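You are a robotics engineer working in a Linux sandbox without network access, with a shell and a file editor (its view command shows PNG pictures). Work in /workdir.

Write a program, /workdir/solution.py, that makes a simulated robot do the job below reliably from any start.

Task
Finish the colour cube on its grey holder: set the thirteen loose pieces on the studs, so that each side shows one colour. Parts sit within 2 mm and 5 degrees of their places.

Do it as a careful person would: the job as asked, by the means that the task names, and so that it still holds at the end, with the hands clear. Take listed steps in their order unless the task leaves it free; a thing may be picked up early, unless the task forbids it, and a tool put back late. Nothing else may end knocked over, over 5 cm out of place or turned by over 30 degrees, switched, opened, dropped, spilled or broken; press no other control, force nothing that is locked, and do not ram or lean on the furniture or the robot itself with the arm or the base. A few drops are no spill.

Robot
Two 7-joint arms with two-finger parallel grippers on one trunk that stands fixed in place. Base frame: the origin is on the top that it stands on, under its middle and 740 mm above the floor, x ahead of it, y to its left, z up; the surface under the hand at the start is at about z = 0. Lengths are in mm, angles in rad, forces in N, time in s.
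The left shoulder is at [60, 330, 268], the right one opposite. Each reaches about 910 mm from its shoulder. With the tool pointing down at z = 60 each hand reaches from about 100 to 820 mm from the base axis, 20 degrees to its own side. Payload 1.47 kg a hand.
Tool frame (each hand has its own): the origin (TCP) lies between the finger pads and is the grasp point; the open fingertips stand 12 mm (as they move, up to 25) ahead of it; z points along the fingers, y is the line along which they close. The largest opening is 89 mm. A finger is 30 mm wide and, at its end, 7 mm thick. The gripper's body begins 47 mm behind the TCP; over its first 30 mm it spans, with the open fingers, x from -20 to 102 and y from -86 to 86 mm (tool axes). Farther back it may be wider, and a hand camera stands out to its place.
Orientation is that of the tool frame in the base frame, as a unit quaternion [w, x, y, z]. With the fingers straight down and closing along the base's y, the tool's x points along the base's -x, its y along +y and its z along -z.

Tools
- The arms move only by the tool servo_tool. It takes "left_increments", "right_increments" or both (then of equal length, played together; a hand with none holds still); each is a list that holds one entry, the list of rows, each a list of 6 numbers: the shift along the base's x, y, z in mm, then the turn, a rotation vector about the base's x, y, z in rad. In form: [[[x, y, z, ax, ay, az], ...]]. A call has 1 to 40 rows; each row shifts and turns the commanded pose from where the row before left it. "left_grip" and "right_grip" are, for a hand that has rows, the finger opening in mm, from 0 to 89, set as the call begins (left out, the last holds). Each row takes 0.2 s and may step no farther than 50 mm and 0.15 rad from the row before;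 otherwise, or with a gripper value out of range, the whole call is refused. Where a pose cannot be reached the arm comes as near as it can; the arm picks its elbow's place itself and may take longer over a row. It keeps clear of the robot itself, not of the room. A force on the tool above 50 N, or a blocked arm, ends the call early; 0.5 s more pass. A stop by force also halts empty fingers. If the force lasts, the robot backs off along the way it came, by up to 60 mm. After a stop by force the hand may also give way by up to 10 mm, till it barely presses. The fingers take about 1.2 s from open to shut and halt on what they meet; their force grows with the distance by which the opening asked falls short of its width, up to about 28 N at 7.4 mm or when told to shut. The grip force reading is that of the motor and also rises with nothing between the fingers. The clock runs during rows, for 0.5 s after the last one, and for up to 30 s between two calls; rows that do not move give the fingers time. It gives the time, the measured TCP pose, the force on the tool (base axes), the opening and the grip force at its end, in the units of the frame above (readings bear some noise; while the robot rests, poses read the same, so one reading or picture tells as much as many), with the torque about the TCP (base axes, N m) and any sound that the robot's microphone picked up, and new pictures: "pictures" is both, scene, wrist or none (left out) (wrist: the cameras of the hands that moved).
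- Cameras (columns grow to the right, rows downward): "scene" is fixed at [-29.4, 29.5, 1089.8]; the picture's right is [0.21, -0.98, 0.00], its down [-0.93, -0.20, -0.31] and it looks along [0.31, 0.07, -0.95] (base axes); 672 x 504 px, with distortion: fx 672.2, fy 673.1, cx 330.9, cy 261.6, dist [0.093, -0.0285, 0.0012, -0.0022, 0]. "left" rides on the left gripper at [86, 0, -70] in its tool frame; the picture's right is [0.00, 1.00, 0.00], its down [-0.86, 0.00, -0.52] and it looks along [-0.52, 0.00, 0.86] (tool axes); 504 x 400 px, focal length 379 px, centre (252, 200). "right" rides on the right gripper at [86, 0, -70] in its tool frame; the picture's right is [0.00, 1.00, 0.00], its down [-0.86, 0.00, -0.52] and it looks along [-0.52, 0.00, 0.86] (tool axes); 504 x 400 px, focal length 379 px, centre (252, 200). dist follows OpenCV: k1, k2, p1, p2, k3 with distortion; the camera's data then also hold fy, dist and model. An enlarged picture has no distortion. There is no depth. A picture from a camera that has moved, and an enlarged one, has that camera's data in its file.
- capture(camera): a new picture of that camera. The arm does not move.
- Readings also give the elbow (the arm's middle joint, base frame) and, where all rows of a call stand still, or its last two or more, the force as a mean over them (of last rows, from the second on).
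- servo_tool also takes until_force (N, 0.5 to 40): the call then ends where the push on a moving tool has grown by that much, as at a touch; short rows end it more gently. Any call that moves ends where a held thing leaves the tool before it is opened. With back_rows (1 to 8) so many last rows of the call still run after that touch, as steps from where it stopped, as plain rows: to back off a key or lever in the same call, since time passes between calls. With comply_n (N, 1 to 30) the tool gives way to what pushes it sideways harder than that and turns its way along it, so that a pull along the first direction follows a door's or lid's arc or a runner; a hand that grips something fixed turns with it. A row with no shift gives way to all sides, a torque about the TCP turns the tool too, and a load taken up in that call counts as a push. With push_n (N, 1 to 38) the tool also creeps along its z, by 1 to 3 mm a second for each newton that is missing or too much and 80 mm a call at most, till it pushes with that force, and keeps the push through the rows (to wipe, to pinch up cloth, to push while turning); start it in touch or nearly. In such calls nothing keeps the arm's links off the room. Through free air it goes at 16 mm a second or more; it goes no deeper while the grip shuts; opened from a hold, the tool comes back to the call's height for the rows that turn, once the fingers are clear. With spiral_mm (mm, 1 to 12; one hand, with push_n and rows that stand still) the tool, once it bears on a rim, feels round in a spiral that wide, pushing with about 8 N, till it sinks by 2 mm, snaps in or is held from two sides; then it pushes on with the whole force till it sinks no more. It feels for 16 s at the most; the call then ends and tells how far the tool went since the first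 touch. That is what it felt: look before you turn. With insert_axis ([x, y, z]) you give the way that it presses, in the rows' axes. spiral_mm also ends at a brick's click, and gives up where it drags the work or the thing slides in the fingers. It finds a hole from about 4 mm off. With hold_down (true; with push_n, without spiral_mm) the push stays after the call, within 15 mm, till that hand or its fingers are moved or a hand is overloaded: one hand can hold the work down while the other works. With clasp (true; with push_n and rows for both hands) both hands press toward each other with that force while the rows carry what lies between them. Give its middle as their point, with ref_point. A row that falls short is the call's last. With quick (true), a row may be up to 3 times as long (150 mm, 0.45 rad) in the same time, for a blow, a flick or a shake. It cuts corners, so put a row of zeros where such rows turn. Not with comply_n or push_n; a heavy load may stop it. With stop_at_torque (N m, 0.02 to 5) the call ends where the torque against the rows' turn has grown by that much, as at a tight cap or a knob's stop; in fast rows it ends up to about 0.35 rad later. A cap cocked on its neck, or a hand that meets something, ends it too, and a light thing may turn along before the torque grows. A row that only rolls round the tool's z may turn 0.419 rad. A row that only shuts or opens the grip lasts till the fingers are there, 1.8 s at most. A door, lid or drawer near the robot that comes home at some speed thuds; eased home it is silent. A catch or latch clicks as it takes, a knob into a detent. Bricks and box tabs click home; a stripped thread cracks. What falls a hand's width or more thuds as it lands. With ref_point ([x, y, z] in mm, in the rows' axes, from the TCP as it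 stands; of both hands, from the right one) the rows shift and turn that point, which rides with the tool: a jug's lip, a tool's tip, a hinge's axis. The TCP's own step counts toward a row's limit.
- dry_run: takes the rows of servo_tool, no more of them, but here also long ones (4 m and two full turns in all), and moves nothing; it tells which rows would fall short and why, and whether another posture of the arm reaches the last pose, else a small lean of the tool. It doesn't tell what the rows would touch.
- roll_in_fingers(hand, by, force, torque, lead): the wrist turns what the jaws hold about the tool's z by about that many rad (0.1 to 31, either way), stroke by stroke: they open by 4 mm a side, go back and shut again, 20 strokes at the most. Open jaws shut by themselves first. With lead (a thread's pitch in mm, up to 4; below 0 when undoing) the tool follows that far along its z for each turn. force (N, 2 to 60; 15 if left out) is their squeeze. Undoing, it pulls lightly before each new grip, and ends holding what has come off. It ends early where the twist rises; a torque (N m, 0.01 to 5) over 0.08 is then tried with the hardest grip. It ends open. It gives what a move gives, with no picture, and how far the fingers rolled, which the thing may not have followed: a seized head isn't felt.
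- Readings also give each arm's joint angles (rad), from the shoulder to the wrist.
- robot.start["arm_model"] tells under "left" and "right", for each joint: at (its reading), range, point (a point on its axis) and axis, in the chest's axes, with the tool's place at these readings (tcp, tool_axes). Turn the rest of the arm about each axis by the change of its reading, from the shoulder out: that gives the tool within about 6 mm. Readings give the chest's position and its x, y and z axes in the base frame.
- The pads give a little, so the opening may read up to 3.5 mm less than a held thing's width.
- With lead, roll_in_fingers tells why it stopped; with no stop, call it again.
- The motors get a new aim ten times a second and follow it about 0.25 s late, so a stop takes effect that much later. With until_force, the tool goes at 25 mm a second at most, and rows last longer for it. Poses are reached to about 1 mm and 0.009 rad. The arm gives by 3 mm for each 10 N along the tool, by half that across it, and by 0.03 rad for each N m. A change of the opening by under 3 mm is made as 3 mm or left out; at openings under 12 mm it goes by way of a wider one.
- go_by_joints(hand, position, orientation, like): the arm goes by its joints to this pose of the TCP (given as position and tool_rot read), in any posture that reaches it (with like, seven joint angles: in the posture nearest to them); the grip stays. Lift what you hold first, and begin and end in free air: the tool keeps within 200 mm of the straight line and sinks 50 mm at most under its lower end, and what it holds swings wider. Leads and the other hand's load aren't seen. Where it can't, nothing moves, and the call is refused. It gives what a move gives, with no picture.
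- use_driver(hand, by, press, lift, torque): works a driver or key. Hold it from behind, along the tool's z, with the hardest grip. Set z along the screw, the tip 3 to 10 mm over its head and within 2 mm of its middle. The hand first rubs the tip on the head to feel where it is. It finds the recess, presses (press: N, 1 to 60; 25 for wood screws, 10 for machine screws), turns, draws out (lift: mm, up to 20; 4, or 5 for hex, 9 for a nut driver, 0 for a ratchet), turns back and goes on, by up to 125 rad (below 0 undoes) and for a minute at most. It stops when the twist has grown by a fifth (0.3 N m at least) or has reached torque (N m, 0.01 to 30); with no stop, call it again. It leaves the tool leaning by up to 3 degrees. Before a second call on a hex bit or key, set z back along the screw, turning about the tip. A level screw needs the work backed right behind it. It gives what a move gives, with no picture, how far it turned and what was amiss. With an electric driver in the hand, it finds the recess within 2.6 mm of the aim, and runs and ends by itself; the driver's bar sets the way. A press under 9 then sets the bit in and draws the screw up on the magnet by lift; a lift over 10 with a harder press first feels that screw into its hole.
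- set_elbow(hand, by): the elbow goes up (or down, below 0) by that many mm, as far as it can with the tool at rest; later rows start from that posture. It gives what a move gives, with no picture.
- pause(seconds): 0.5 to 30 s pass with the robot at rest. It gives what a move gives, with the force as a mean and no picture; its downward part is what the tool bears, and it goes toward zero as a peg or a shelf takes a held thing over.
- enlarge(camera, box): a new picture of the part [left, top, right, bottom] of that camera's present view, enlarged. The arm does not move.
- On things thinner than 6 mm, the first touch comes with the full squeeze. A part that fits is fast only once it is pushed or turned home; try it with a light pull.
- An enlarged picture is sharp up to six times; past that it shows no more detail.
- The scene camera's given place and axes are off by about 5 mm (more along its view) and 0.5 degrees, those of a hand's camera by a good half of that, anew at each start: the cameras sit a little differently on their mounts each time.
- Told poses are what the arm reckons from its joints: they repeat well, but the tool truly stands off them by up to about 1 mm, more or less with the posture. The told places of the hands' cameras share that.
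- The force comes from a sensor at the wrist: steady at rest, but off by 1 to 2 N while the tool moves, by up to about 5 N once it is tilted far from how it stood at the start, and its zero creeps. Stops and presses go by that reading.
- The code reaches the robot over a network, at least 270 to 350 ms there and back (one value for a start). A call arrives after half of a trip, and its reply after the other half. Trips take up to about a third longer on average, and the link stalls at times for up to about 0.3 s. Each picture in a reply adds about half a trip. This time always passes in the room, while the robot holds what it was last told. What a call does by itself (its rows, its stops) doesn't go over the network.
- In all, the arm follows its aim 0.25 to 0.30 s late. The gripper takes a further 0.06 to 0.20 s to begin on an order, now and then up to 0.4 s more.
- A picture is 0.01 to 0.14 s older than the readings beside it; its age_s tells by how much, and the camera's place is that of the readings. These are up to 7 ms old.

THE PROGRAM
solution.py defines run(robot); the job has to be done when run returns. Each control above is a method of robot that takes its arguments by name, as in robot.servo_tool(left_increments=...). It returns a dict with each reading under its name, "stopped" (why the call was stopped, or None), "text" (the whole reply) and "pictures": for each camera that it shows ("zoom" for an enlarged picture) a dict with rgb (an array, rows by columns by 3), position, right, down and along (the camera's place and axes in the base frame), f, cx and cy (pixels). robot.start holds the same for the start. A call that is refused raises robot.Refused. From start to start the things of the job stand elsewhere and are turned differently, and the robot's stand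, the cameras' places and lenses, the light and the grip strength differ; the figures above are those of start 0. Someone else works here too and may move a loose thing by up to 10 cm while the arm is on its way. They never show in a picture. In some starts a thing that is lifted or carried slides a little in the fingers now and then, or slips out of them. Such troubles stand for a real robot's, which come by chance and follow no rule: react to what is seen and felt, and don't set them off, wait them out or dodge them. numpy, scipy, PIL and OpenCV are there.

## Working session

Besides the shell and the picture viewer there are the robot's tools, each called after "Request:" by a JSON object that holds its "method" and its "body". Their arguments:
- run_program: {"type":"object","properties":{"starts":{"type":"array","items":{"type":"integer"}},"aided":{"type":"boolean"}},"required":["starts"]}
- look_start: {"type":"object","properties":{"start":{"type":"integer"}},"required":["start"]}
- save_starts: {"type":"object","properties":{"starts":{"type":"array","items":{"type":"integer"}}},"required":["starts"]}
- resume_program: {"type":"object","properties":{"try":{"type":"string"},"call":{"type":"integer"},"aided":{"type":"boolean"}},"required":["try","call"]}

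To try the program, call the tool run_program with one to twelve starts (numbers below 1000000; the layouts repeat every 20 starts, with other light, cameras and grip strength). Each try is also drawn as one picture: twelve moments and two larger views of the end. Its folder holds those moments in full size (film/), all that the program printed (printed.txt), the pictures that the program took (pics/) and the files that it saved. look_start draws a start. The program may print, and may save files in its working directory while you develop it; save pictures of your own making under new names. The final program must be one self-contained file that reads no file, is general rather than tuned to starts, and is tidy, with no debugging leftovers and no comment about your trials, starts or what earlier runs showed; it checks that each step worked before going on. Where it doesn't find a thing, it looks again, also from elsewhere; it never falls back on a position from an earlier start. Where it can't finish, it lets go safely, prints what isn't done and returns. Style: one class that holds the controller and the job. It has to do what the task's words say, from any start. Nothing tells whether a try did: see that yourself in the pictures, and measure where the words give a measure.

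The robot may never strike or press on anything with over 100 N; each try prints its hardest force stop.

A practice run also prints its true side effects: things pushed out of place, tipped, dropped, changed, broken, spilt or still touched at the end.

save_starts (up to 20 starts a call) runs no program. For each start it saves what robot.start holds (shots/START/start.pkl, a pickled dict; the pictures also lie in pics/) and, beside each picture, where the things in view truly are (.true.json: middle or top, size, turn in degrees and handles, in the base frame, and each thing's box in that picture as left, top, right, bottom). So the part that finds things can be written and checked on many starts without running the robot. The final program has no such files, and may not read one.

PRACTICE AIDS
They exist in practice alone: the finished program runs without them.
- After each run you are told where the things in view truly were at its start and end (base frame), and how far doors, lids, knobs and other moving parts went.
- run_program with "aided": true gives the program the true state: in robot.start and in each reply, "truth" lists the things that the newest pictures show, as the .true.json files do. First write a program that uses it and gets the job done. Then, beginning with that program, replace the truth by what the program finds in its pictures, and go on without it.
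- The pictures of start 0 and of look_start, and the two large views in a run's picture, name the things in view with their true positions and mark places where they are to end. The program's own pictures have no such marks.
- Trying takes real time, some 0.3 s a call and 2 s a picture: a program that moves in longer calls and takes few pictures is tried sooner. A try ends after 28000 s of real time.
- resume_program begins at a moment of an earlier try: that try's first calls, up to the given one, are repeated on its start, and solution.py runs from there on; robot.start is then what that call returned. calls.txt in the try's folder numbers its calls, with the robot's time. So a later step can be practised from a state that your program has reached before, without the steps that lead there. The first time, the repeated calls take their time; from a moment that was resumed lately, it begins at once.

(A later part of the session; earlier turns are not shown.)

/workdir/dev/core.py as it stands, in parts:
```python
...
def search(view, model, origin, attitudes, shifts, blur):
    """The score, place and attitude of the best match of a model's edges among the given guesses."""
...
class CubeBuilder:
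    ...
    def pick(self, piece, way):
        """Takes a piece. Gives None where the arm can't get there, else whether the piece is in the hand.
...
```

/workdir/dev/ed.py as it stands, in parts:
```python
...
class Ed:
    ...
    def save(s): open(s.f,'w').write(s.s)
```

Request:
{"method": "run_program", "body": {"starts": [1010,1011,1012,1013,1014,1015,1016,1017,1018,1019], "aided": false}}

```text
start 1010: the program ran to its end; ended at 777 s after 467 calls; force stops 0; side effects: none; picture: runs/032_start1010/film.png
truly, at the start (base frame, mm): studded piece middle [126.0, 167.0, 17.0], turned -158.0 degrees; studded piece middle [394.0, -171.0, 17.0], turned 70.0 degrees; studded piece middle [145.0, 62.0, 17.0], turned 99.0 degrees; studded piece middle [276.0, 138.0, 17.0], turned 127.0 degrees; plain piece middle [224.0, 27.0, 12.0], turned -160.0 degrees; edge piece middle [418.0, 251.0, 12.0], turned 97.0 degrees; edge piece middle [328.0, -253.0, 12.0], turned 129.0 degrees; edge piece middle [231.0, 375.0, 12.0], turned -9.0 degrees; corner piece middle [195.0, 180.0, 12.0], turned 137.0 degrees; corner piece middle [167.0, 268.0, 12.0], turned 96.0 degrees; corner piece middle [224.0, -89.0, 12.0], turned 136.0 degrees; corner piece middle [463.0, 1.0, 12.0], turned -165.0 degrees; tennis ball middle [509.0, 386.0, 33.0], turned 93.0 degrees; cube leaflet middle [627.0, -8.0, 133.0], turned -88.0 degrees
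truly, at the end (base frame, mm): studded piece middle [364.0, 65.0, 59.0], turned -90.0 degrees; studded piece middle [364.0, 15.0, 59.0], turned -90.0 degrees; studded piece middle [314.0, 15.0, 59.0], turned -90.0 degrees; studded piece middle [314.0, 65.0, 59.0], turned -90.0 degrees; plain piece middle [339.0, 40.0, 80.0], turned 1.0 degrees; edge piece middle [364.0, 40.0, 80.0], turned -89.0 degrees; edge piece middle [314.0, 40.0, 80.0], turned -90.0 degrees; edge piece middle [339.0, 65.0, 80.0], turned -90.0 degrees; edge piece middle [339.0, 15.0, 80.0], turned -90.0 degrees; corner piece middle [364.0, 65.0, 80.0], turned -89.0 degrees; corner piece middle [364.0, 15.0, 80.0], turned -90.0 degrees; corner piece middle [314.0, 15.0, 80.0], turned -90.0 degrees; corner piece middle [314.0, 65.0, 80.0], turned -90.0 degrees; tennis ball middle [509.0, 386.0, 33.0], turned 93.0 degrees; fan motor middle [419.0, -540.0, 11.0], turned -90.0 degrees; fan shell middle [297.0, -560.0, 11.0], turned -87.0 degrees
The cube is finished.

start 1011: the program ran to its end; ended at 755 s after 486 calls; force stops 0; side effects: none; picture: runs/032_start1011/film.png
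truly, at the start (base frame, mm): studded piece middle [350.0, 322.0, 17.0], turned -142.0 degrees; studded piece middle [387.0, -132.0, 17.0], turned -8.0 degrees; studded piece middle [347.0, -228.0, 17.0], turned -82.0 degrees; studded piece middle [160.0, 31.0, 17.0], turned -90.0 degrees; edge piece middle [163.0, 80.0, 12.0], turned -116.0 degrees; edge piece middle [377.0, -82.0, 12.0], turned -85.0 degrees; edge piece middle [276.0, -193.0, 12.0], turned -106.0 degrees; corner piece middle [226.0, 76.0, 12.0], turned -124.0 degrees; corner piece middle [56.0, 180.0, 12.0], turned 147.0 degrees; corner piece middle [354.0, 44.0, 12.0], turned 124.0 degrees; corner piece middle [355.0, -182.0, 12.0], turned -18.0 degrees; cube leaflet middle [533.0, -60.0, 133.0], turned -90.0 degrees; tennis ball middle [432.0, 244.0, 33.0], turned 92.0 degrees
truly, at the end (base frame, mm): studded piece middle [264.0, -35.0, 59.0], turned -90.0 degrees; studded piece middle [264.0, -85.0, 59.0], turned -90.0 degrees; studded piece middle [214.0, -85.0, 59.0], turned -90.0 degrees; studded piece middle [214.0, -35.0, 59.0], turned -90.0 degrees; plain piece middle [239.0, -60.0, 80.0], turned 0.0 degrees; edge piece middle [264.0, -60.0, 80.0], turned -90.0 degrees; edge piece middle [214.0, -60.0, 80.0], turned -90.0 degrees; edge piece middle [239.0, -35.0, 80.0], turned -90.0 degrees; edge piece middle [239.0, -85.0, 80.0], turned -90.0 degrees; corner piece middle [264.0, -35.0, 80.0], turned -91.0 degrees; corner piece middle [264.0, -85.0, 80.0], turned -90.0 degrees; corner piece middle [214.0, -85.0, 80.0], turned -90.0 degrees; corner piece middle [214.0, -35.0, 80.0], turned -90.0 degrees; tennis ball middle [432.0, 244.0, 33.0], turned 92.0 degrees; cube leaflet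 middle [533.0, -60.0, 133.0], turned -90.0 degrees
The cube is finished.

start 1012: the program ran to its end; ended at 772 s after 445 calls; force stops 0; side effects: none; picture: runs/032_start1012/film.png
truly, at the start (base frame, mm): studded piece middle [446.0, 245.0, 17.0], turned -67.0 degrees; studded piece middle [398.0, -132.0, 17.0], turned -7.0 degrees; studded piece middle [453.0, 20.0, 17.0], turned 174.0 degrees; studded piece middle [472.0, 85.0, 17.0], turned -109.0 degrees; plain piece middle [211.0, -233.0, 12.0], turned 128.0 degrees; edge piece middle [278.0, 88.0, 12.0], turned 105.0 degrees; edge piece middle [483.0, -332.0, 12.0], turned -13.0 degrees; edge piece middle [349.0, -189.0, 12.0], turned -163.0 degrees; edge piece middle [110.0, -25.0, 12.0], turned -113.0 degrees; corner piece middle [456.0, -139.0, 12.0], turned -48.0 degrees; corner piece middle [247.0, -4.0, 12.0], turned 130.0 degrees; corner piece middle [359.0, 121.0, 12.0], turned 81.0 degrees; corner piece middle [425.0, 165.0, 12.0], turned 149.0 degrees; tennis ball middle [559.0, 300.0, 33.0], turned 67.0 degrees; cube leaflet middle [633.0, 4.0, 133.0], turned -91.0 degrees
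truly, at the end (base frame, mm): studded piece middle [364.0, 15.0, 59.0], turned -90.0 degrees; studded piece middle [364.0, -35.0, 59.0], turned -90.0 degrees; studded piece middle [314.0, -35.0, 59.0], turned -90.0 degrees; studded piece middle [314.0, 15.0, 59.0], turned -90.0 degrees; plain piece middle [339.0, -10.0, 80.0], turned -90.0 degrees; edge piece middle [364.0, -10.0, 80.0], turned -90.0 degrees; edge piece middle [314.0, -10.0, 80.0], turned -90.0 degrees; edge piece middle [339.0, 15.0, 80.0], turned -90.0 degrees; edge piece middle [339.0, -35.0, 80.0], turned -90.0 degrees; corner piece middle [364.0, 15.0, 80.0], turned -90.0 degrees; corner piece middle [364.0, -35.0, 80.0], turned -90.0 degrees; corner piece middle [314.0, -35.0, 80.0], turned -90.0 degrees; corner piece middle [314.0, 15.0, 80.0], turned -90.0 degrees; tennis ball middle [559.0, 300.0, 33.0], turned 67.0 degrees; fan motor middle [419.0, -590.0, 11.0], turned -90.0 degrees
The cube is finished.

start 1013: the program ran to its end; ended at 715 s after 415 calls; force stops 0; side effects: none; picture: runs/032_start1013/film.png
truly, at the start (base frame, mm): studded piece middle [451.0, 269.0, 17.0], turned -118.0 degrees; studded piece middle [226.0, 52.0, 17.0], turned 9.0 degrees; studded piece middle [212.0, -203.0, 17.0], turned 155.0 degrees; studded piece middle [417.0, 52.0, 17.0], turned 143.0 degrees; plain piece middle [452.0, -97.0, 12.0], turned -161.0 degrees; edge piece middle [427.0, 114.0, 12.0], turned 172.0 degrees; edge piece middle [477.0, 2.0, 12.0], turned -10.0 degrees; edge piece middle [146.0, -215.0, 12.0], turned 166.0 degrees; edge piece middle [373.0, -232.0, 12.0], turned 17.0 degrees; corner piece middle [389.0, -393.0, 12.0], turned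 -101.0 degrees; corner piece middle [176.0, 145.0, 12.0], turned -169.0 degrees; corner piece middle [271.0, -164.0, 12.0], turned -10.0 degrees; corner piece middle [347.0, 80.0, 12.0], turned 16.0 degrees; tennis ball middle [583.0, 214.0, 33.0], turned 99.0 degrees; cube leaflet middle [633.0, -60.0, 133.0], turned -90.0 degrees
truly, at the end (base frame, mm): studded piece middle [364.0, -35.0, 59.0], turned -91.0 degrees; studded piece middle [364.0, -85.0, 59.0], turned -90.0 degrees; studded piece middle [314.0, -85.0, 59.0], turned -90.0 degrees; studded piece middle [314.0, -35.0, 59.0], turned -89.0 degrees; plain piece middle [339.0, -60.0, 80.0], turned -1.0 degrees; edge piece middle [364.0, -60.0, 80.0], turned -90.0 degrees; edge piece middle [314.0, -60.0, 80.0], turned -90.0 degrees; edge piece middle [339.0, -35.0, 80.0], turned -90.0 degrees; edge piece middle [339.0, -85.0, 80.0], turned -90.0 degrees; corner piece middle [364.0, -35.0, 80.0], turned -90.0 degrees; corner piece middle [364.0, -85.0, 80.0], turned -90.0 degrees; corner piece middle [314.0, -85.0, 80.0], turned -90.0 degrees; corner piece middle [314.0, -35.0, 80.0], turned -89.0 degrees; tennis ball middle [583.0, 214.0, 33.0], turned 99.0 degrees
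The cube is finished.

start 1014: the program ran to its end; ended at 727 s after 413 calls; force stops 0; side effects: none; picture: runs/032_start1014/film.png
truly, at the start (base frame, mm): studded piece middle [403.0, -81.0, 17.0], turned 167.0 degrees; studded piece middle [366.0, 51.0, 17.0], turned -178.0 degrees; studded piece middle [448.0, -205.0, 17.0], turned -9.0 degrees; studded piece middle [172.0, -48.0, 17.0], turned -77.0 degrees; plain piece middle [308.0, -184.0, 12.0], turned -69.0 degrees; edge piece middle [76.0, 125.0, 12.0], turned -95.0 degrees; edge piece middle [378.0, -273.0, 12.0], turned 66.0 degrees; edge piece middle [192.0, -94.0, 12.0], turned 7.0 degrees; edge piece middle [116.0, -15.0, 12.0], turned 22.0 degrees; corner piece middle [432.0, 48.0, 12.0], turned 89.0 degrees; corner piece middle [394.0, 320.0, 12.0], turned 115.0 degrees; corner piece middle [107.0, 39.0, 12.0], turned -36.0 degrees; corner piece middle [333.0, 173.0, 12.0], turned -73.0 degrees; cube leaflet middle [583.0, -10.0, 133.0], turned -90.0 degrees; tennis ball middle [492.0, 310.0, 33.0], turned 65.0 degrees
truly, at the end (base frame, mm): studded piece middle [314.0, -35.0, 59.0], turned -90.0 degrees; studded piece middle [264.0, -35.0, 59.0], turned -89.0 degrees; studded piece middle [264.0, 15.0, 59.0], turned -90.0 degrees; plain piece middle [289.0, -10.0, 80.0], turned 91.0 degrees; edge piece middle [314.0, -10.0, 80.0], turned -90.0 degrees; edge piece middle [264.0, -10.0, 80.0], turned -90.0 degrees; edge piece middle [289.0, 15.0, 80.0], turned -90.0 degrees; edge piece middle [289.0, -35.0, 80.0], turned -89.0 degrees; corner piece middle [315.0, 15.0, 80.0], turned -90.0 degrees; corner piece middle [314.0, -35.0, 80.0], turned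 -91.0 degrees; corner piece middle [265.0, -34.0, 80.0], turned -90.0 degrees; corner piece middle [264.0, 15.0, 80.0], turned -90.0 degrees; tennis ball middle [492.0, 310.0, 33.0], turned 65.0 degrees; fan motor middle [369.0, -590.0, 11.0], turned -90.0 degrees
The cube is finished.

start 1015: the program ran to its end; ended at 721 s after 418 calls; force stops 0; side effects: none; picture: runs/032_start1015/film.png
truly, at the start (base frame, mm): studded piece middle [225.0, 76.0, 17.0], turned 94.0 degrees; studded piece middle [144.0, -93.0, 17.0], turned -114.0 degrees; studded piece middle [243.0, -401.0, 17.0], turned -81.0 degrees; studded piece middle [363.0, 161.0, 17.0], turned -84.0 degrees; plain piece middle [426.0, -18.0, 12.0], turned 92.0 degrees; edge piece middle [298.0, 56.0, 12.0], turned -176.0 degrees; edge piece middle [179.0, -147.0, 12.0], turned 57.0 degrees; edge piece middle [258.0, -279.0, 12.0], turned -119.0 degrees; edge piece middle [193.0, 214.0, 12.0], turned 178.0 degrees; corner piece middle [398.0, -269.0, 12.0], turned 61.0 degrees; corner piece middle [139.0, 24.0, 12.0], turned 80.0 degrees; corner piece middle [357.0, -396.0, 12.0], turned 55.0 degrees; corner piece middle [353.0, 277.0, 12.0], turned 64.0 degrees; cube leaflet middle [575.0, -28.0, 133.0], turned -92.0 degrees; tennis ball middle [508.0, 275.0, 33.0], turned 89.0 degrees
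truly, at the end (base frame, mm): studded piece middle [314.0, -35.0, 59.0], turned -89.0 degrees; studded piece middle [314.0, -85.0, 59.0], turned -90.0 degrees; studded piece middle [264.0, -85.0, 59.0], turned -90.0 degrees; studded piece middle [264.0, -35.0, 59.0], turned -91.0 degrees; plain piece middle [289.0, -60.0, 80.0], turned -90.0 degrees; edge piece middle [314.0, -60.0, 80.0], turned -90.0 degrees; edge piece middle [264.0, -60.0, 80.0], turned -90.0 degrees; edge piece middle [289.0, -35.0, 80.0], turned -90.0 degrees; edge piece middle [289.0, -85.0, 80.0], turned -90.0 degrees; corner piece middle [314.0, -35.0, 80.0], turned -90.0 degrees; corner piece middle [314.0, -85.0, 80.0], turned -90.0 degrees; corner piece middle [264.0, -85.0, 80.0], turned -90.0 degrees; corner piece middle [264.0, -35.0, 80.0], turned -90.0 degrees; tennis ball middle [508.0, 275.0, 33.0], turned 89.0 degrees
The cube is finished.

start 1016: the program ran to its end; ended at 796 s after 452 calls; force stops 0; side effects: none; picture: runs/032_start1016/film.png
truly, at the start (base frame, mm): studded piece middle [268.0, 138.0, 17.0], turned 115.0 degrees; studded piece middle [214.0, 141.0, 17.0], turned 134.0 degrees; studded piece middle [393.0, -330.0, 17.0], turned -46.0 degrees; studded piece middle [405.0, 190.0, 17.0], turned 110.0 degrees; plain piece middle [355.0, -210.0, 12.0], turned -1.0 degrees; edge piece middle [369.0, 86.0, 12.0], turned -118.0 degrees; edge piece middle [165.0, -284.0, 12.0], turned -148.0 degrees; edge piece middle [424.0, -242.0, 12.0], turned -58.0 degrees; edge piece middle [269.0, -121.0, 12.0], turned -91.0 degrees; corner piece middle [230.0, 53.0, 12.0], turned -173.0 degrees; corner piece middle [479.0, 109.0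, 12.0], turned 105.0 degrees; corner piece middle [463.0, -53.0, 12.0], turned -20.0 degrees; cube leaflet middle [625.0, 22.0, 133.0], turned -92.0 degrees; tennis ball middle [557.0, 316.0, 33.0], turned 98.0 degrees
truly, at the end (base frame, mm): studded piece middle [364.0, 15.0, 59.0], turned -89.0 degrees; studded piece middle [364.0, -35.0, 59.0], turned -90.0 degrees; studded piece middle [314.0, -35.0, 59.0], turned -89.0 degrees; studded piece middle [314.0, 15.0, 59.0], turned -90.0 degrees; plain piece middle [339.0, -10.0, 80.0], turned -180.0 degrees; edge piece middle [364.0, -10.0, 80.0], turned -89.0 degrees; edge piece middle [314.0, -10.0, 80.0], turned -90.0 degrees; edge piece middle [339.0, 15.0, 80.0], turned -90.0 degrees; edge piece middle [339.0, -35.0, 80.0], turned -90.0 degrees; corner piece middle [364.0, 15.0, 80.0], turned -89.0 degrees; corner piece middle [364.0, -35.0, 80.0], turned -90.0 degrees; corner piece middle [314.0, -35.0, 80.0], turned -89.0 degrees; corner piece middle [314.0, 15.0, 80.0], turned -90.0 degrees; tennis ball middle [557.0, 316.0, 33.0], turned 98.0 degrees; fan motor middle [419.0, -590.0, 11.0], turned -90.0 degrees
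The cube is finished.

start 1017: the program ran to its end; ended at 871 s after 510 calls; force stops 0; side effects: none; picture: runs/032_start1017/film.png
truly, at the start (base frame, mm): studded piece middle [421.0, 113.0, 17.0], turned 88.0 degrees; studded piece middle [366.0, -350.0, 17.0], turned -49.0 degrees; studded piece middle [402.0, -165.0, 17.0], turned 124.0 degrees; studded piece middle [141.0, -81.0, 17.0], turned -178.0 degrees; plain piece middle [248.0, -61.0, 12.0], turned -86.0 degrees; edge piece middle [300.0, 237.0, 12.0], turned -179.0 degrees; edge piece middle [367.0, -286.0, 12.0], turned 16.0 degrees; edge piece middle [270.0, -218.0, 12.0], turned 116.0 degrees; edge piece middle [227.0, 201.0, 12.0], turned 98.0 degrees; corner piece middle [217.0, -362.0, 12.0], turned 60.0 degrees; corner piece middle [292.0, 83.0, 12.0], turned 31.0 degrees; corner piece middle [158.0, -231.0, 12.0], turned 28.0 degrees; corner piece middle [454.0, 213.0, 12.0], turned 22.0 degrees; cube leaflet middle [621.0, -44.0, 133.0], turned -87.0 degrees; tennis ball middle [546.0, 284.0, 33.0], turned 64.0 degrees
truly, at the end (base frame, mm): studded piece middle [364.0, -35.0, 59.0], turned -89.0 degrees; studded piece middle [364.0, -85.0, 59.0], turned -90.0 degrees; studded piece middle [314.0, -85.0, 59.0], turned -90.0 degrees; studded piece middle [314.0, -35.0, 59.0], turned -90.0 degrees; plain piece middle [339.0, -60.0, 80.0], turned 91.0 degrees; edge piece middle [364.0, -60.0, 80.0], turned -90.0 degrees; edge piece middle [314.0, -60.0, 80.0], turned -90.0 degrees; edge piece middle [339.0, -35.0, 80.0], turned -90.0 degrees; edge piece middle [339.0, -85.0, 80.0], turned -90.0 degrees; corner piece middle [364.0, -35.0, 80.0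], turned -89.0 degrees; corner piece middle [364.0, -85.0, 80.0], turned -90.0 degrees; corner piece middle [314.0, -85.0, 80.0], turned -90.0 degrees; corner piece middle [314.0, -35.0, 80.0], turned -89.0 degrees; tennis ball middle [546.0, 284.0, 33.0], turned 64.0 degrees
The cube is finished.

start 1018: the program ran to its end; ended at 718 s after 431 calls; force stops 0; side effects: none; picture: runs/032_start1018/film.png
truly, at the start (base frame, mm): studded piece middle [475.0, -53.0, 17.0], turned -55.0 degrees; studded piece middle [498.0, -279.0, 17.0], turned 179.0 degrees; studded piece middle [368.0, -217.0, 17.0], turned -121.0 degrees; studded piece middle [188.0, 177.0, 17.0], turned -155.0 degrees; plain piece middle [243.0, 21.0, 12.0], turned 98.0 degrees; edge piece middle [367.0, 96.0, 12.0], turned 52.0 degrees; edge piece middle [243.0, -116.0, 12.0], turned 180.0 degrees; edge piece middle [170.0, -6.0, 12.0], turned 81.0 degrees; corner piece middle [433.0, -168.0, 12.0], turned -22.0 degrees; corner piece middle [248.0, 120.0, 12.0], turned 137.0 degrees; corner piece middle [446.0, -117.0, 12.0], turned -60.0 degrees; corner piece middle [361.0, 269.0, 12.0], turned 31.0 degrees; cube leaflet middle [633.0, -60.0, 133.0], turned -90.0 degrees; tennis ball middle [565.0, 249.0, 33.0], turned 123.0 degrees
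truly, at the end (base frame, mm): studded piece middle [364.0, -35.0, 59.0], turned -90.0 degrees; studded piece middle [364.0, -85.0, 59.0], turned -90.0 degrees; studded piece middle [314.0, -85.0, 59.0], turned -90.0 degrees; studded piece middle [314.0, -35.0, 59.0], turned -90.0 degrees; plain piece middle [339.0, -60.0, 80.0], turned -90.0 degrees; edge piece middle [364.0, -60.0, 80.0], turned -90.0 degrees; edge piece middle [314.0, -60.0, 80.0], turned -90.0 degrees; edge piece middle [339.0, -35.0, 80.0], turned -91.0 degrees; edge piece middle [339.0, -85.0, 80.0], turned -89.0 degrees; corner piece middle [364.0, -35.0, 80.0], turned -90.0 degrees; corner piece middle [364.0, -85.0, 80.0], turned -90.0 degrees; corner piece middle [314.0, -85.0, 80.0], turned -89.0 degrees; corner piece middle [314.0, -35.0, 80.0], turned -88.0 degrees; tennis ball middle [565.0, 249.0, 33.0], turned 123.0 degrees
The cube is finished.

start 1019: the program ran to its end; ended at 940 s after 540 calls; force stops 0; side effects: none; picture: runs/032_start1019/film.png
truly, at the start (base frame, mm): studded piece middle [236.0, 316.0, 17.0], turned -177.0 degrees; studded piece middle [328.0, -321.0, 17.0], turned -76.0 degrees; studded piece middle [371.0, -69.0, 17.0], turned 7.0 degrees; studded piece middle [212.0, -17.0, 17.0], turned 167.0 degrees; plain piece middle [146.0, -95.0, 12.0], turned 41.0 degrees; edge piece middle [302.0, 204.0, 12.0], turned -102.0 degrees; edge piece middle [101.0, -175.0, 12.0], turned 31.0 degrees; edge piece middle [382.0, -335.0, 12.0], turned 120.0 degrees; edge piece middle [149.0, 297.0, 12.0], turned -3.0 degrees; corner piece middle [329.0, -178.0, 12.0], turned -22.0 degrees; corner piece middle [329.0, 161.0,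 12.0], turned -84.0 degrees; corner piece middle [456.0, -226.0, 12.0], turned 141.0 degrees; corner piece middle [198.0, 123.0, 12.0], turned -166.0 degrees; cube leaflet middle [583.0, 40.0, 133.0], turned -90.0 degrees; tennis ball middle [443.0, 331.0, 33.0], turned 75.0 degrees
truly, at the end (base frame, mm): studded piece middle [314.0, 65.0, 59.0], turned -90.0 degrees; studded piece middle [314.0, 15.0, 59.0], turned -91.0 degrees; studded piece middle [264.0, 15.0, 59.0], turned -89.0 degrees; studded piece middle [264.0, 65.0, 59.0], turned -90.0 degrees; plain piece middle [289.0, 40.0, 80.0], turned -90.0 degrees; edge piece middle [314.0, 40.0, 80.0], turned -90.0 degrees; edge piece middle [264.0, 40.0, 80.0], turned -90.0 degrees; edge piece middle [289.0, 65.0, 80.0], turned -90.0 degrees; edge piece middle [289.0, 15.0, 80.0], turned -90.0 degrees; corner piece middle [314.0, 65.0, 80.0], turned -90.0 degrees; corner piece middle [314.0, 15.0, 80.0], turned -91.0 degrees; corner piece middle [264.0, 15.0, 80.0], turned -90.0 degrees; corner piece middle [264.0, 65.0, 80.0], turned -90.0 degrees; tennis ball middle [443.0, 331.0, 33.0], turned 75.0 degrees; fan motor middle [369.0, -540.0, 11.0], turned -90.0 degrees; fan shell middle [247.0, -560.0, 11.0], turned -87.0 degrees
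The cube is finished.
```

```bash
cd /workdir; ls runs/031_start1000; ls runs/031_start1000/pics | tail -10; tail -12 runs/031_start1000/calls.txt | cut -c1-160; grep -hv -E '^[0-9]+ [0-9.]+ s [a-z_]+$' runs/031_*/calls.txt | cut -c1-140 | sed -E 's/^[0-9]+ [0-9.]+ s //' | sed -E 's/[0-9.]+/N/g' | sort | uniq -c | sort -rn | head
```

```text
calls.txt
film
film.png
pics
printed.txt
solution.py
452_zoom.json
452_zoom.png
456_zoom.json
456_zoom.png
459_zoom.json
459_zoom.png
462_zoom.json
462_zoom.png
465_zoom.json
465_zoom.png
409 708.6 s enlarge
410 709.5 s dry_run
411 713.1 s servo_tool
412 713.5 s enlarge
413 714.3 s dry_run
414 718.0 s servo_tool
415 718.3 s enlarge
416 719.3 s dry_run
417 727.8 s servo_tool
418 728.3 s enlarge
419 730.0 s servo_tool
420 733.9 s go_by_joints
```

```bash
cd /workdir; cat runs/032_start1019/pics/$(ls runs/032_start1019/pics | grep json | tail -1); echo; ls runs/032_start1019/film; python3 - <<'E'
import glob,os
from PIL import Image, ImageDraw
for tag,pat in (('a','runs/031_start10*'),('b','runs/032_start10*')):
    ds=sorted(glob.glob(pat)); W,H=190,151
    sheet=Image.new('RGB',(8*W+10,5*H))
    for i,d in enumerate(ds):
        fs=sorted(glob.glob(d+'/pics/*_zoom.png'),key=lambda f:int(os.path.basename(f).split('_')[0]))[-4:]
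        for j,f in enumerate(fs):
            sheet.paste(Image.open(f).convert('RGB').resize((W,H),Image.LANCZOS),((i%2)*(4*W+10)+j*W,(i//2)*H))
        ImageDraw.Draw(sheet).text(((i%2)*(4*W+10)+2,(i//2)*H+2),d[-4:],fill='yellow')
    sheet.save(f'view/final_{tag}.png')
E
```

```text
{"position": [289.0, -126.7, 235.1], "right": [-0.9999, -0.0088, -0.0007], "down": [-0.0079, 0.854, 0.5202], "along": [-0.004, 0.5202, -0.8541], "f": 563.1, "cx": 254.2, "cy": 102.7, "age_s": 0.052}
00_0s.png
01_37s.png
02_74s.png
03_119s.png
04_165s.png
05_234s.png
06_290s.png
07_403s.png
08_561s.png
09_735s.png
10_816s.png
11_940s.png
```

View /workdir/view/final_a.png

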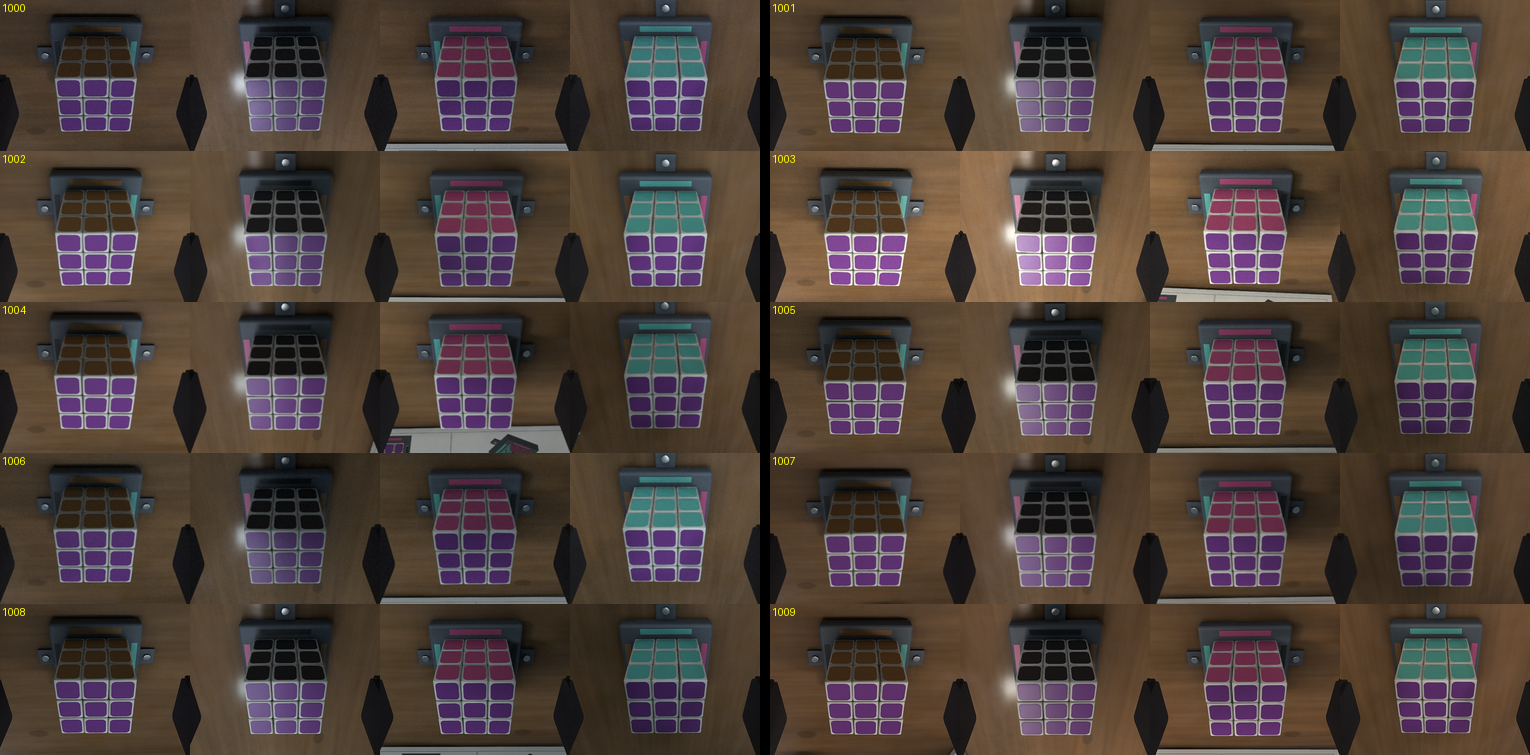

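View /workdir/view/final_b.png

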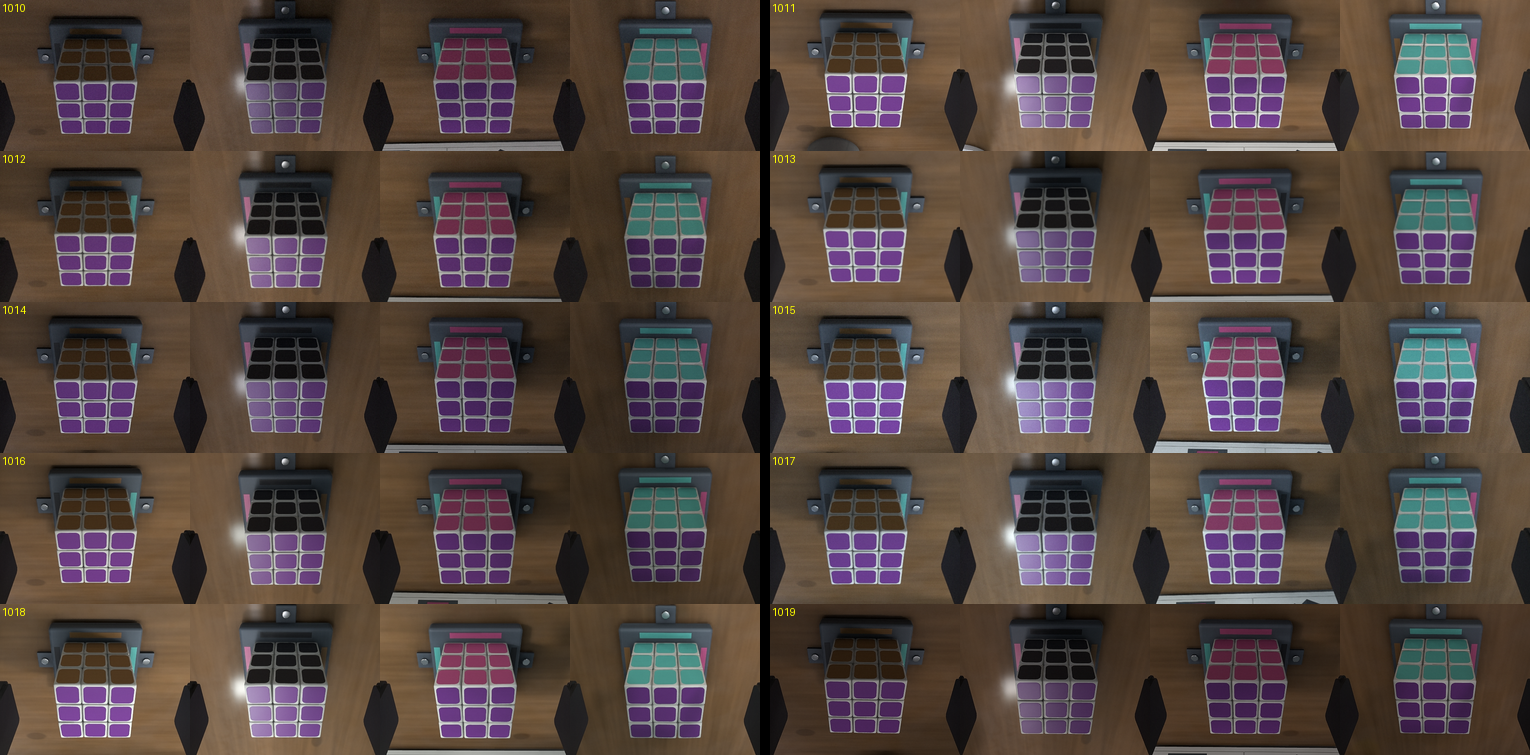

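```bash
cd /workdir; cat > dev/drops.py <<'E'
import glob,re,sys
code={'servo_tool':'s','enlarge':'E','capture':'C','dry_run':'d','go_by_joints':'g'}
for d in sorted(sum((glob.glob(p) for p in sys.argv[1:]),[])):
    rows=[l.split() for l in open(d+'/calls.txt')]
    seq=''.join(code.get(r[3],'?') for r in rows)
    first=re.search('Esssd',seq).start()
    carry=[m.start()+1 for m in re.finditer(r'Esss[dg][sdg]*C',seq)]
    other=[(m.start()+1,m.group()) for m in re.finditer(r'E[sdg]*C',seq) if m.start()>first and m.start()+1 not in carry]
    merged=[o for i,o in enumerate(other) if (i==0 or 'Esssd' in seq[other[i-1][0]:o[0]]) and not any(c<o[0] and 'Esssd' not in seq[c+3:o[0]] for c in carry)]
    try: t=open(d+'/trace.txt').read(); known=f"logged: left-tool {len(re.findall('STOP.*left the tool',t))} lose {t.count('] lose')} missed {len(re.findall(r'] pick.* False',t))}"
    except OSError: known=''
    print(d[5:],'drops',len(carry),carry,'other searches',merged,known)
E
python3 dev/drops.py 'runs/029_*' 'runs/023_*'; echo; python3 dev/drops.py 'runs/031_*' 'runs/032_*'
```

```text
023_start320 drops 0 [] other searches [] logged: left-tool 0 lose 0 missed 0
023_start321 drops 1 [172] other searches [] logged: left-tool 1 lose 1 missed 0
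023_start324 drops 0 [] other searches [(129, 'EsgsC')] logged: left-tool 0 lose 0 missed 1
023_start326 drops 1 [231] other searches [] logged: left-tool 1 lose 1 missed 0
023_start328 drops 0 [] other searches [(275, 'EsgsC'), (371, 'EsgsC')] logged: left-tool 0 lose 0 missed 1
023_start329 drops 0 [] other searches [] logged: left-tool 0 lose 0 missed 0
023_start331 drops 0 [] other searches [(325, 'EdsdddggdggddggC')] logged: left-tool 0 lose 0 missed 0
023_start332 drops 0 [] other searches [(191, 'EsgsC')] logged: left-tool 0 lose 0 missed 1
023_start333 drops 1 [303] other searches [] logged: left-tool 1 lose 1 missed 0
023_start334 drops 0 [] other searches [(345, 'EsgsC')] logged: left-tool 0 lose 0 missed 1
023_start336 drops 0 [] other searches [(240, 'EsgsC'), (349, 'EssgC')] logged: left-tool 0 lose 1 missed 0
023_start339 drops 1 [100] other searches [(203, 'EsggC')] logged: left-tool 1 lose 1 missed 2
029_start380 drops 0 [] other searches [] logged: left-tool 0 lose 0 missed 0
029_start381 drops 0 [] other searches [] logged: left-tool 0 lose 0 missed 0
029_start382 drops 0 [] other searches [] logged: left-tool 0 lose 0 missed 0
029_start383 drops 0 [] other searches [(216, 'EsgsC'), (400, 'EsgsC')] logged: left-tool 0 lose 0 missed 2
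029_start384 drops 0 [] other searches [] logged: left-tool 0 lose 0 missed 1
029_start386 drops 0 [] other searches [] logged: left-tool 0 lose 0 missed 0
029_start389 drops 0 [] other searches [(338, 'EsgsC')] logged: left-tool 0 lose 0 missed 1
029_start392 drops 0 [] other searches [(200, 'EsgsC')] logged: left-tool 0 lose 0 missed 1
029_start393 drops 0 [] other searches [(283, 'EsgsC')] logged: left-tool 0 lose 0 missed 1
029_start396 drops 3 [198, 272, 352] other searches [] logged: left-tool 3 lose 3 missed 0
029_start398 drops 0 [] other searches [] logged: left-tool 0 lose 0 missed 1
029_start399 drops 0 [] other searches [(157, 'EsggC')] logged: left-tool 0 lose 0 missed 1

031_start1000 drops 1 [354] other searches [(152, 'EsgsC')] 
031_start1001 drops 0 [] other searches [] 
031_start1002 drops 0 [] other searches [(233, 'EsgsC')] 
031_start1003 drops 0 [] other searches [(399, 'EsgsC')] 
031_start1004 drops 0 [] other searches [] 
031_start1005 drops 0 [] other searches [(130, 'EsgsC')] 
031_start1006 drops 0 [] other searches [] 
031_start1007 drops 1 [275] other searches [(249, 'EsgsC')] 
031_start1008 drops 0 [] other searches [(155, 'EsgC')] 
031_start1009 drops 0 [] other searches [] 
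032_start1010 drops 0 [] other searches [(164, 'EsgsC')] 
032_start1011 drops 0 [] other searches [(337, 'EdsdddggdggddgC')] 
032_start1012 drops 0 [] other searches [(168, 'EsgsC')] 
032_start1013 drops 0 [] other searches [] 
032_start1014 drops 0 [] other searches [(352, 'EsgsC')] 
032_start1015 drops 0 [] other searches [] 
032_start1016 drops 0 [] other searches [(223, 'EsgsC')] 
032_start1017 drops 2 [115, 226] other searches [] 
032_start1018 drops 0 [] other searches [] 
032_start1019 drops 3 [224, 368, 388] other searches [] 
```

```bash
cd /workdir; python3 - <<'E'
import glob,os
from PIL import Image, ImageDraw
ev={'031_start1000':152,'031_start1002':233,'031_start1003':399,'031_start1005':130,'031_start1007':249,'031_start1008':155,'032_start1010':164,'032_start1011':337,'032_start1012':168,'032_start1014':352,'032_start1016':223}
W,H=252,200; sheet=Image.new('RGB',(6*W,2*H))
for i,(d,n) in enumerate(ev.items()):
    rows=[l.split() for l in open(f'runs/{d}/calls.txt')]
    shots=[int(r[0]) for r in rows if r[3] in('enlarge','capture')]
    fs=sorted([f for f in glob.glob(f'runs/{d}/pics/*.png') if not os.path.basename(f).startswith('000')],key=lambda f:int(os.path.basename(f).split('_')[0]))
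    assert len(fs)==len(shots),(d,len(fs),len(shots))
    sheet.paste(Image.open(fs[shots.index(n)]).convert('RGB').resize((W,H)),(i%6*W,i//6*H))
    ImageDraw.Draw(sheet).text((i%6*W+2,i//6*H+2),f'{d[-4:]} call {n}',fill='yellow')
sheet.save('view/events.png')
E
cmp solution.py dev/core.py && cmp solution.py runs/032_start1019/solution.py && echo same; grep -nE "open\(|pickle|truth|print\(" solution.py
```

```text
same
1420:            print(f"Stopped early: {error}.")
1422:        print(f"Not done: the cells (x, y, layer) {self.wanted()}." if self.wanted() else "The cube is finished.")
```

View /workdir/view/events.png

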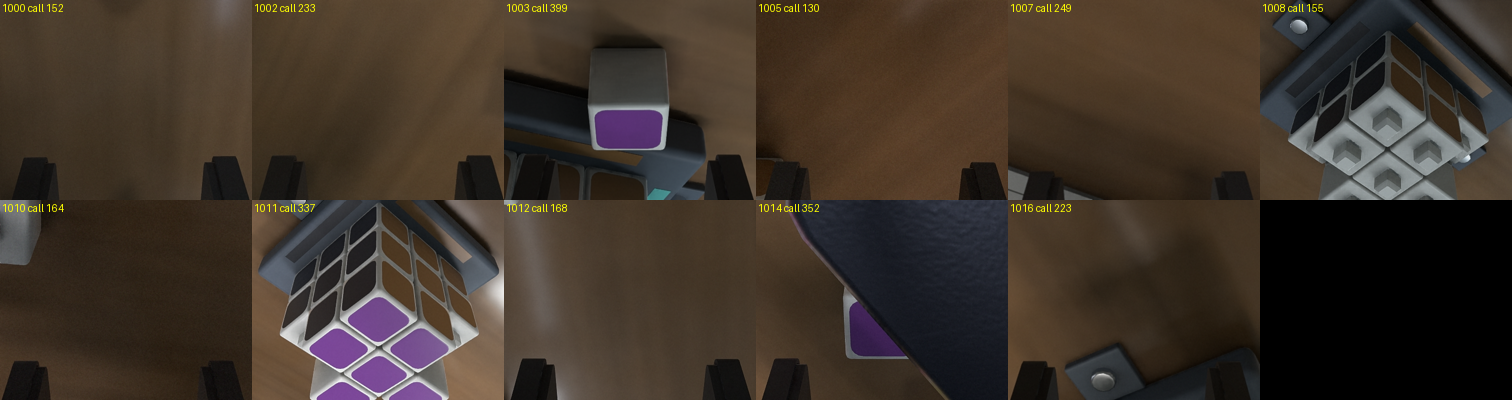

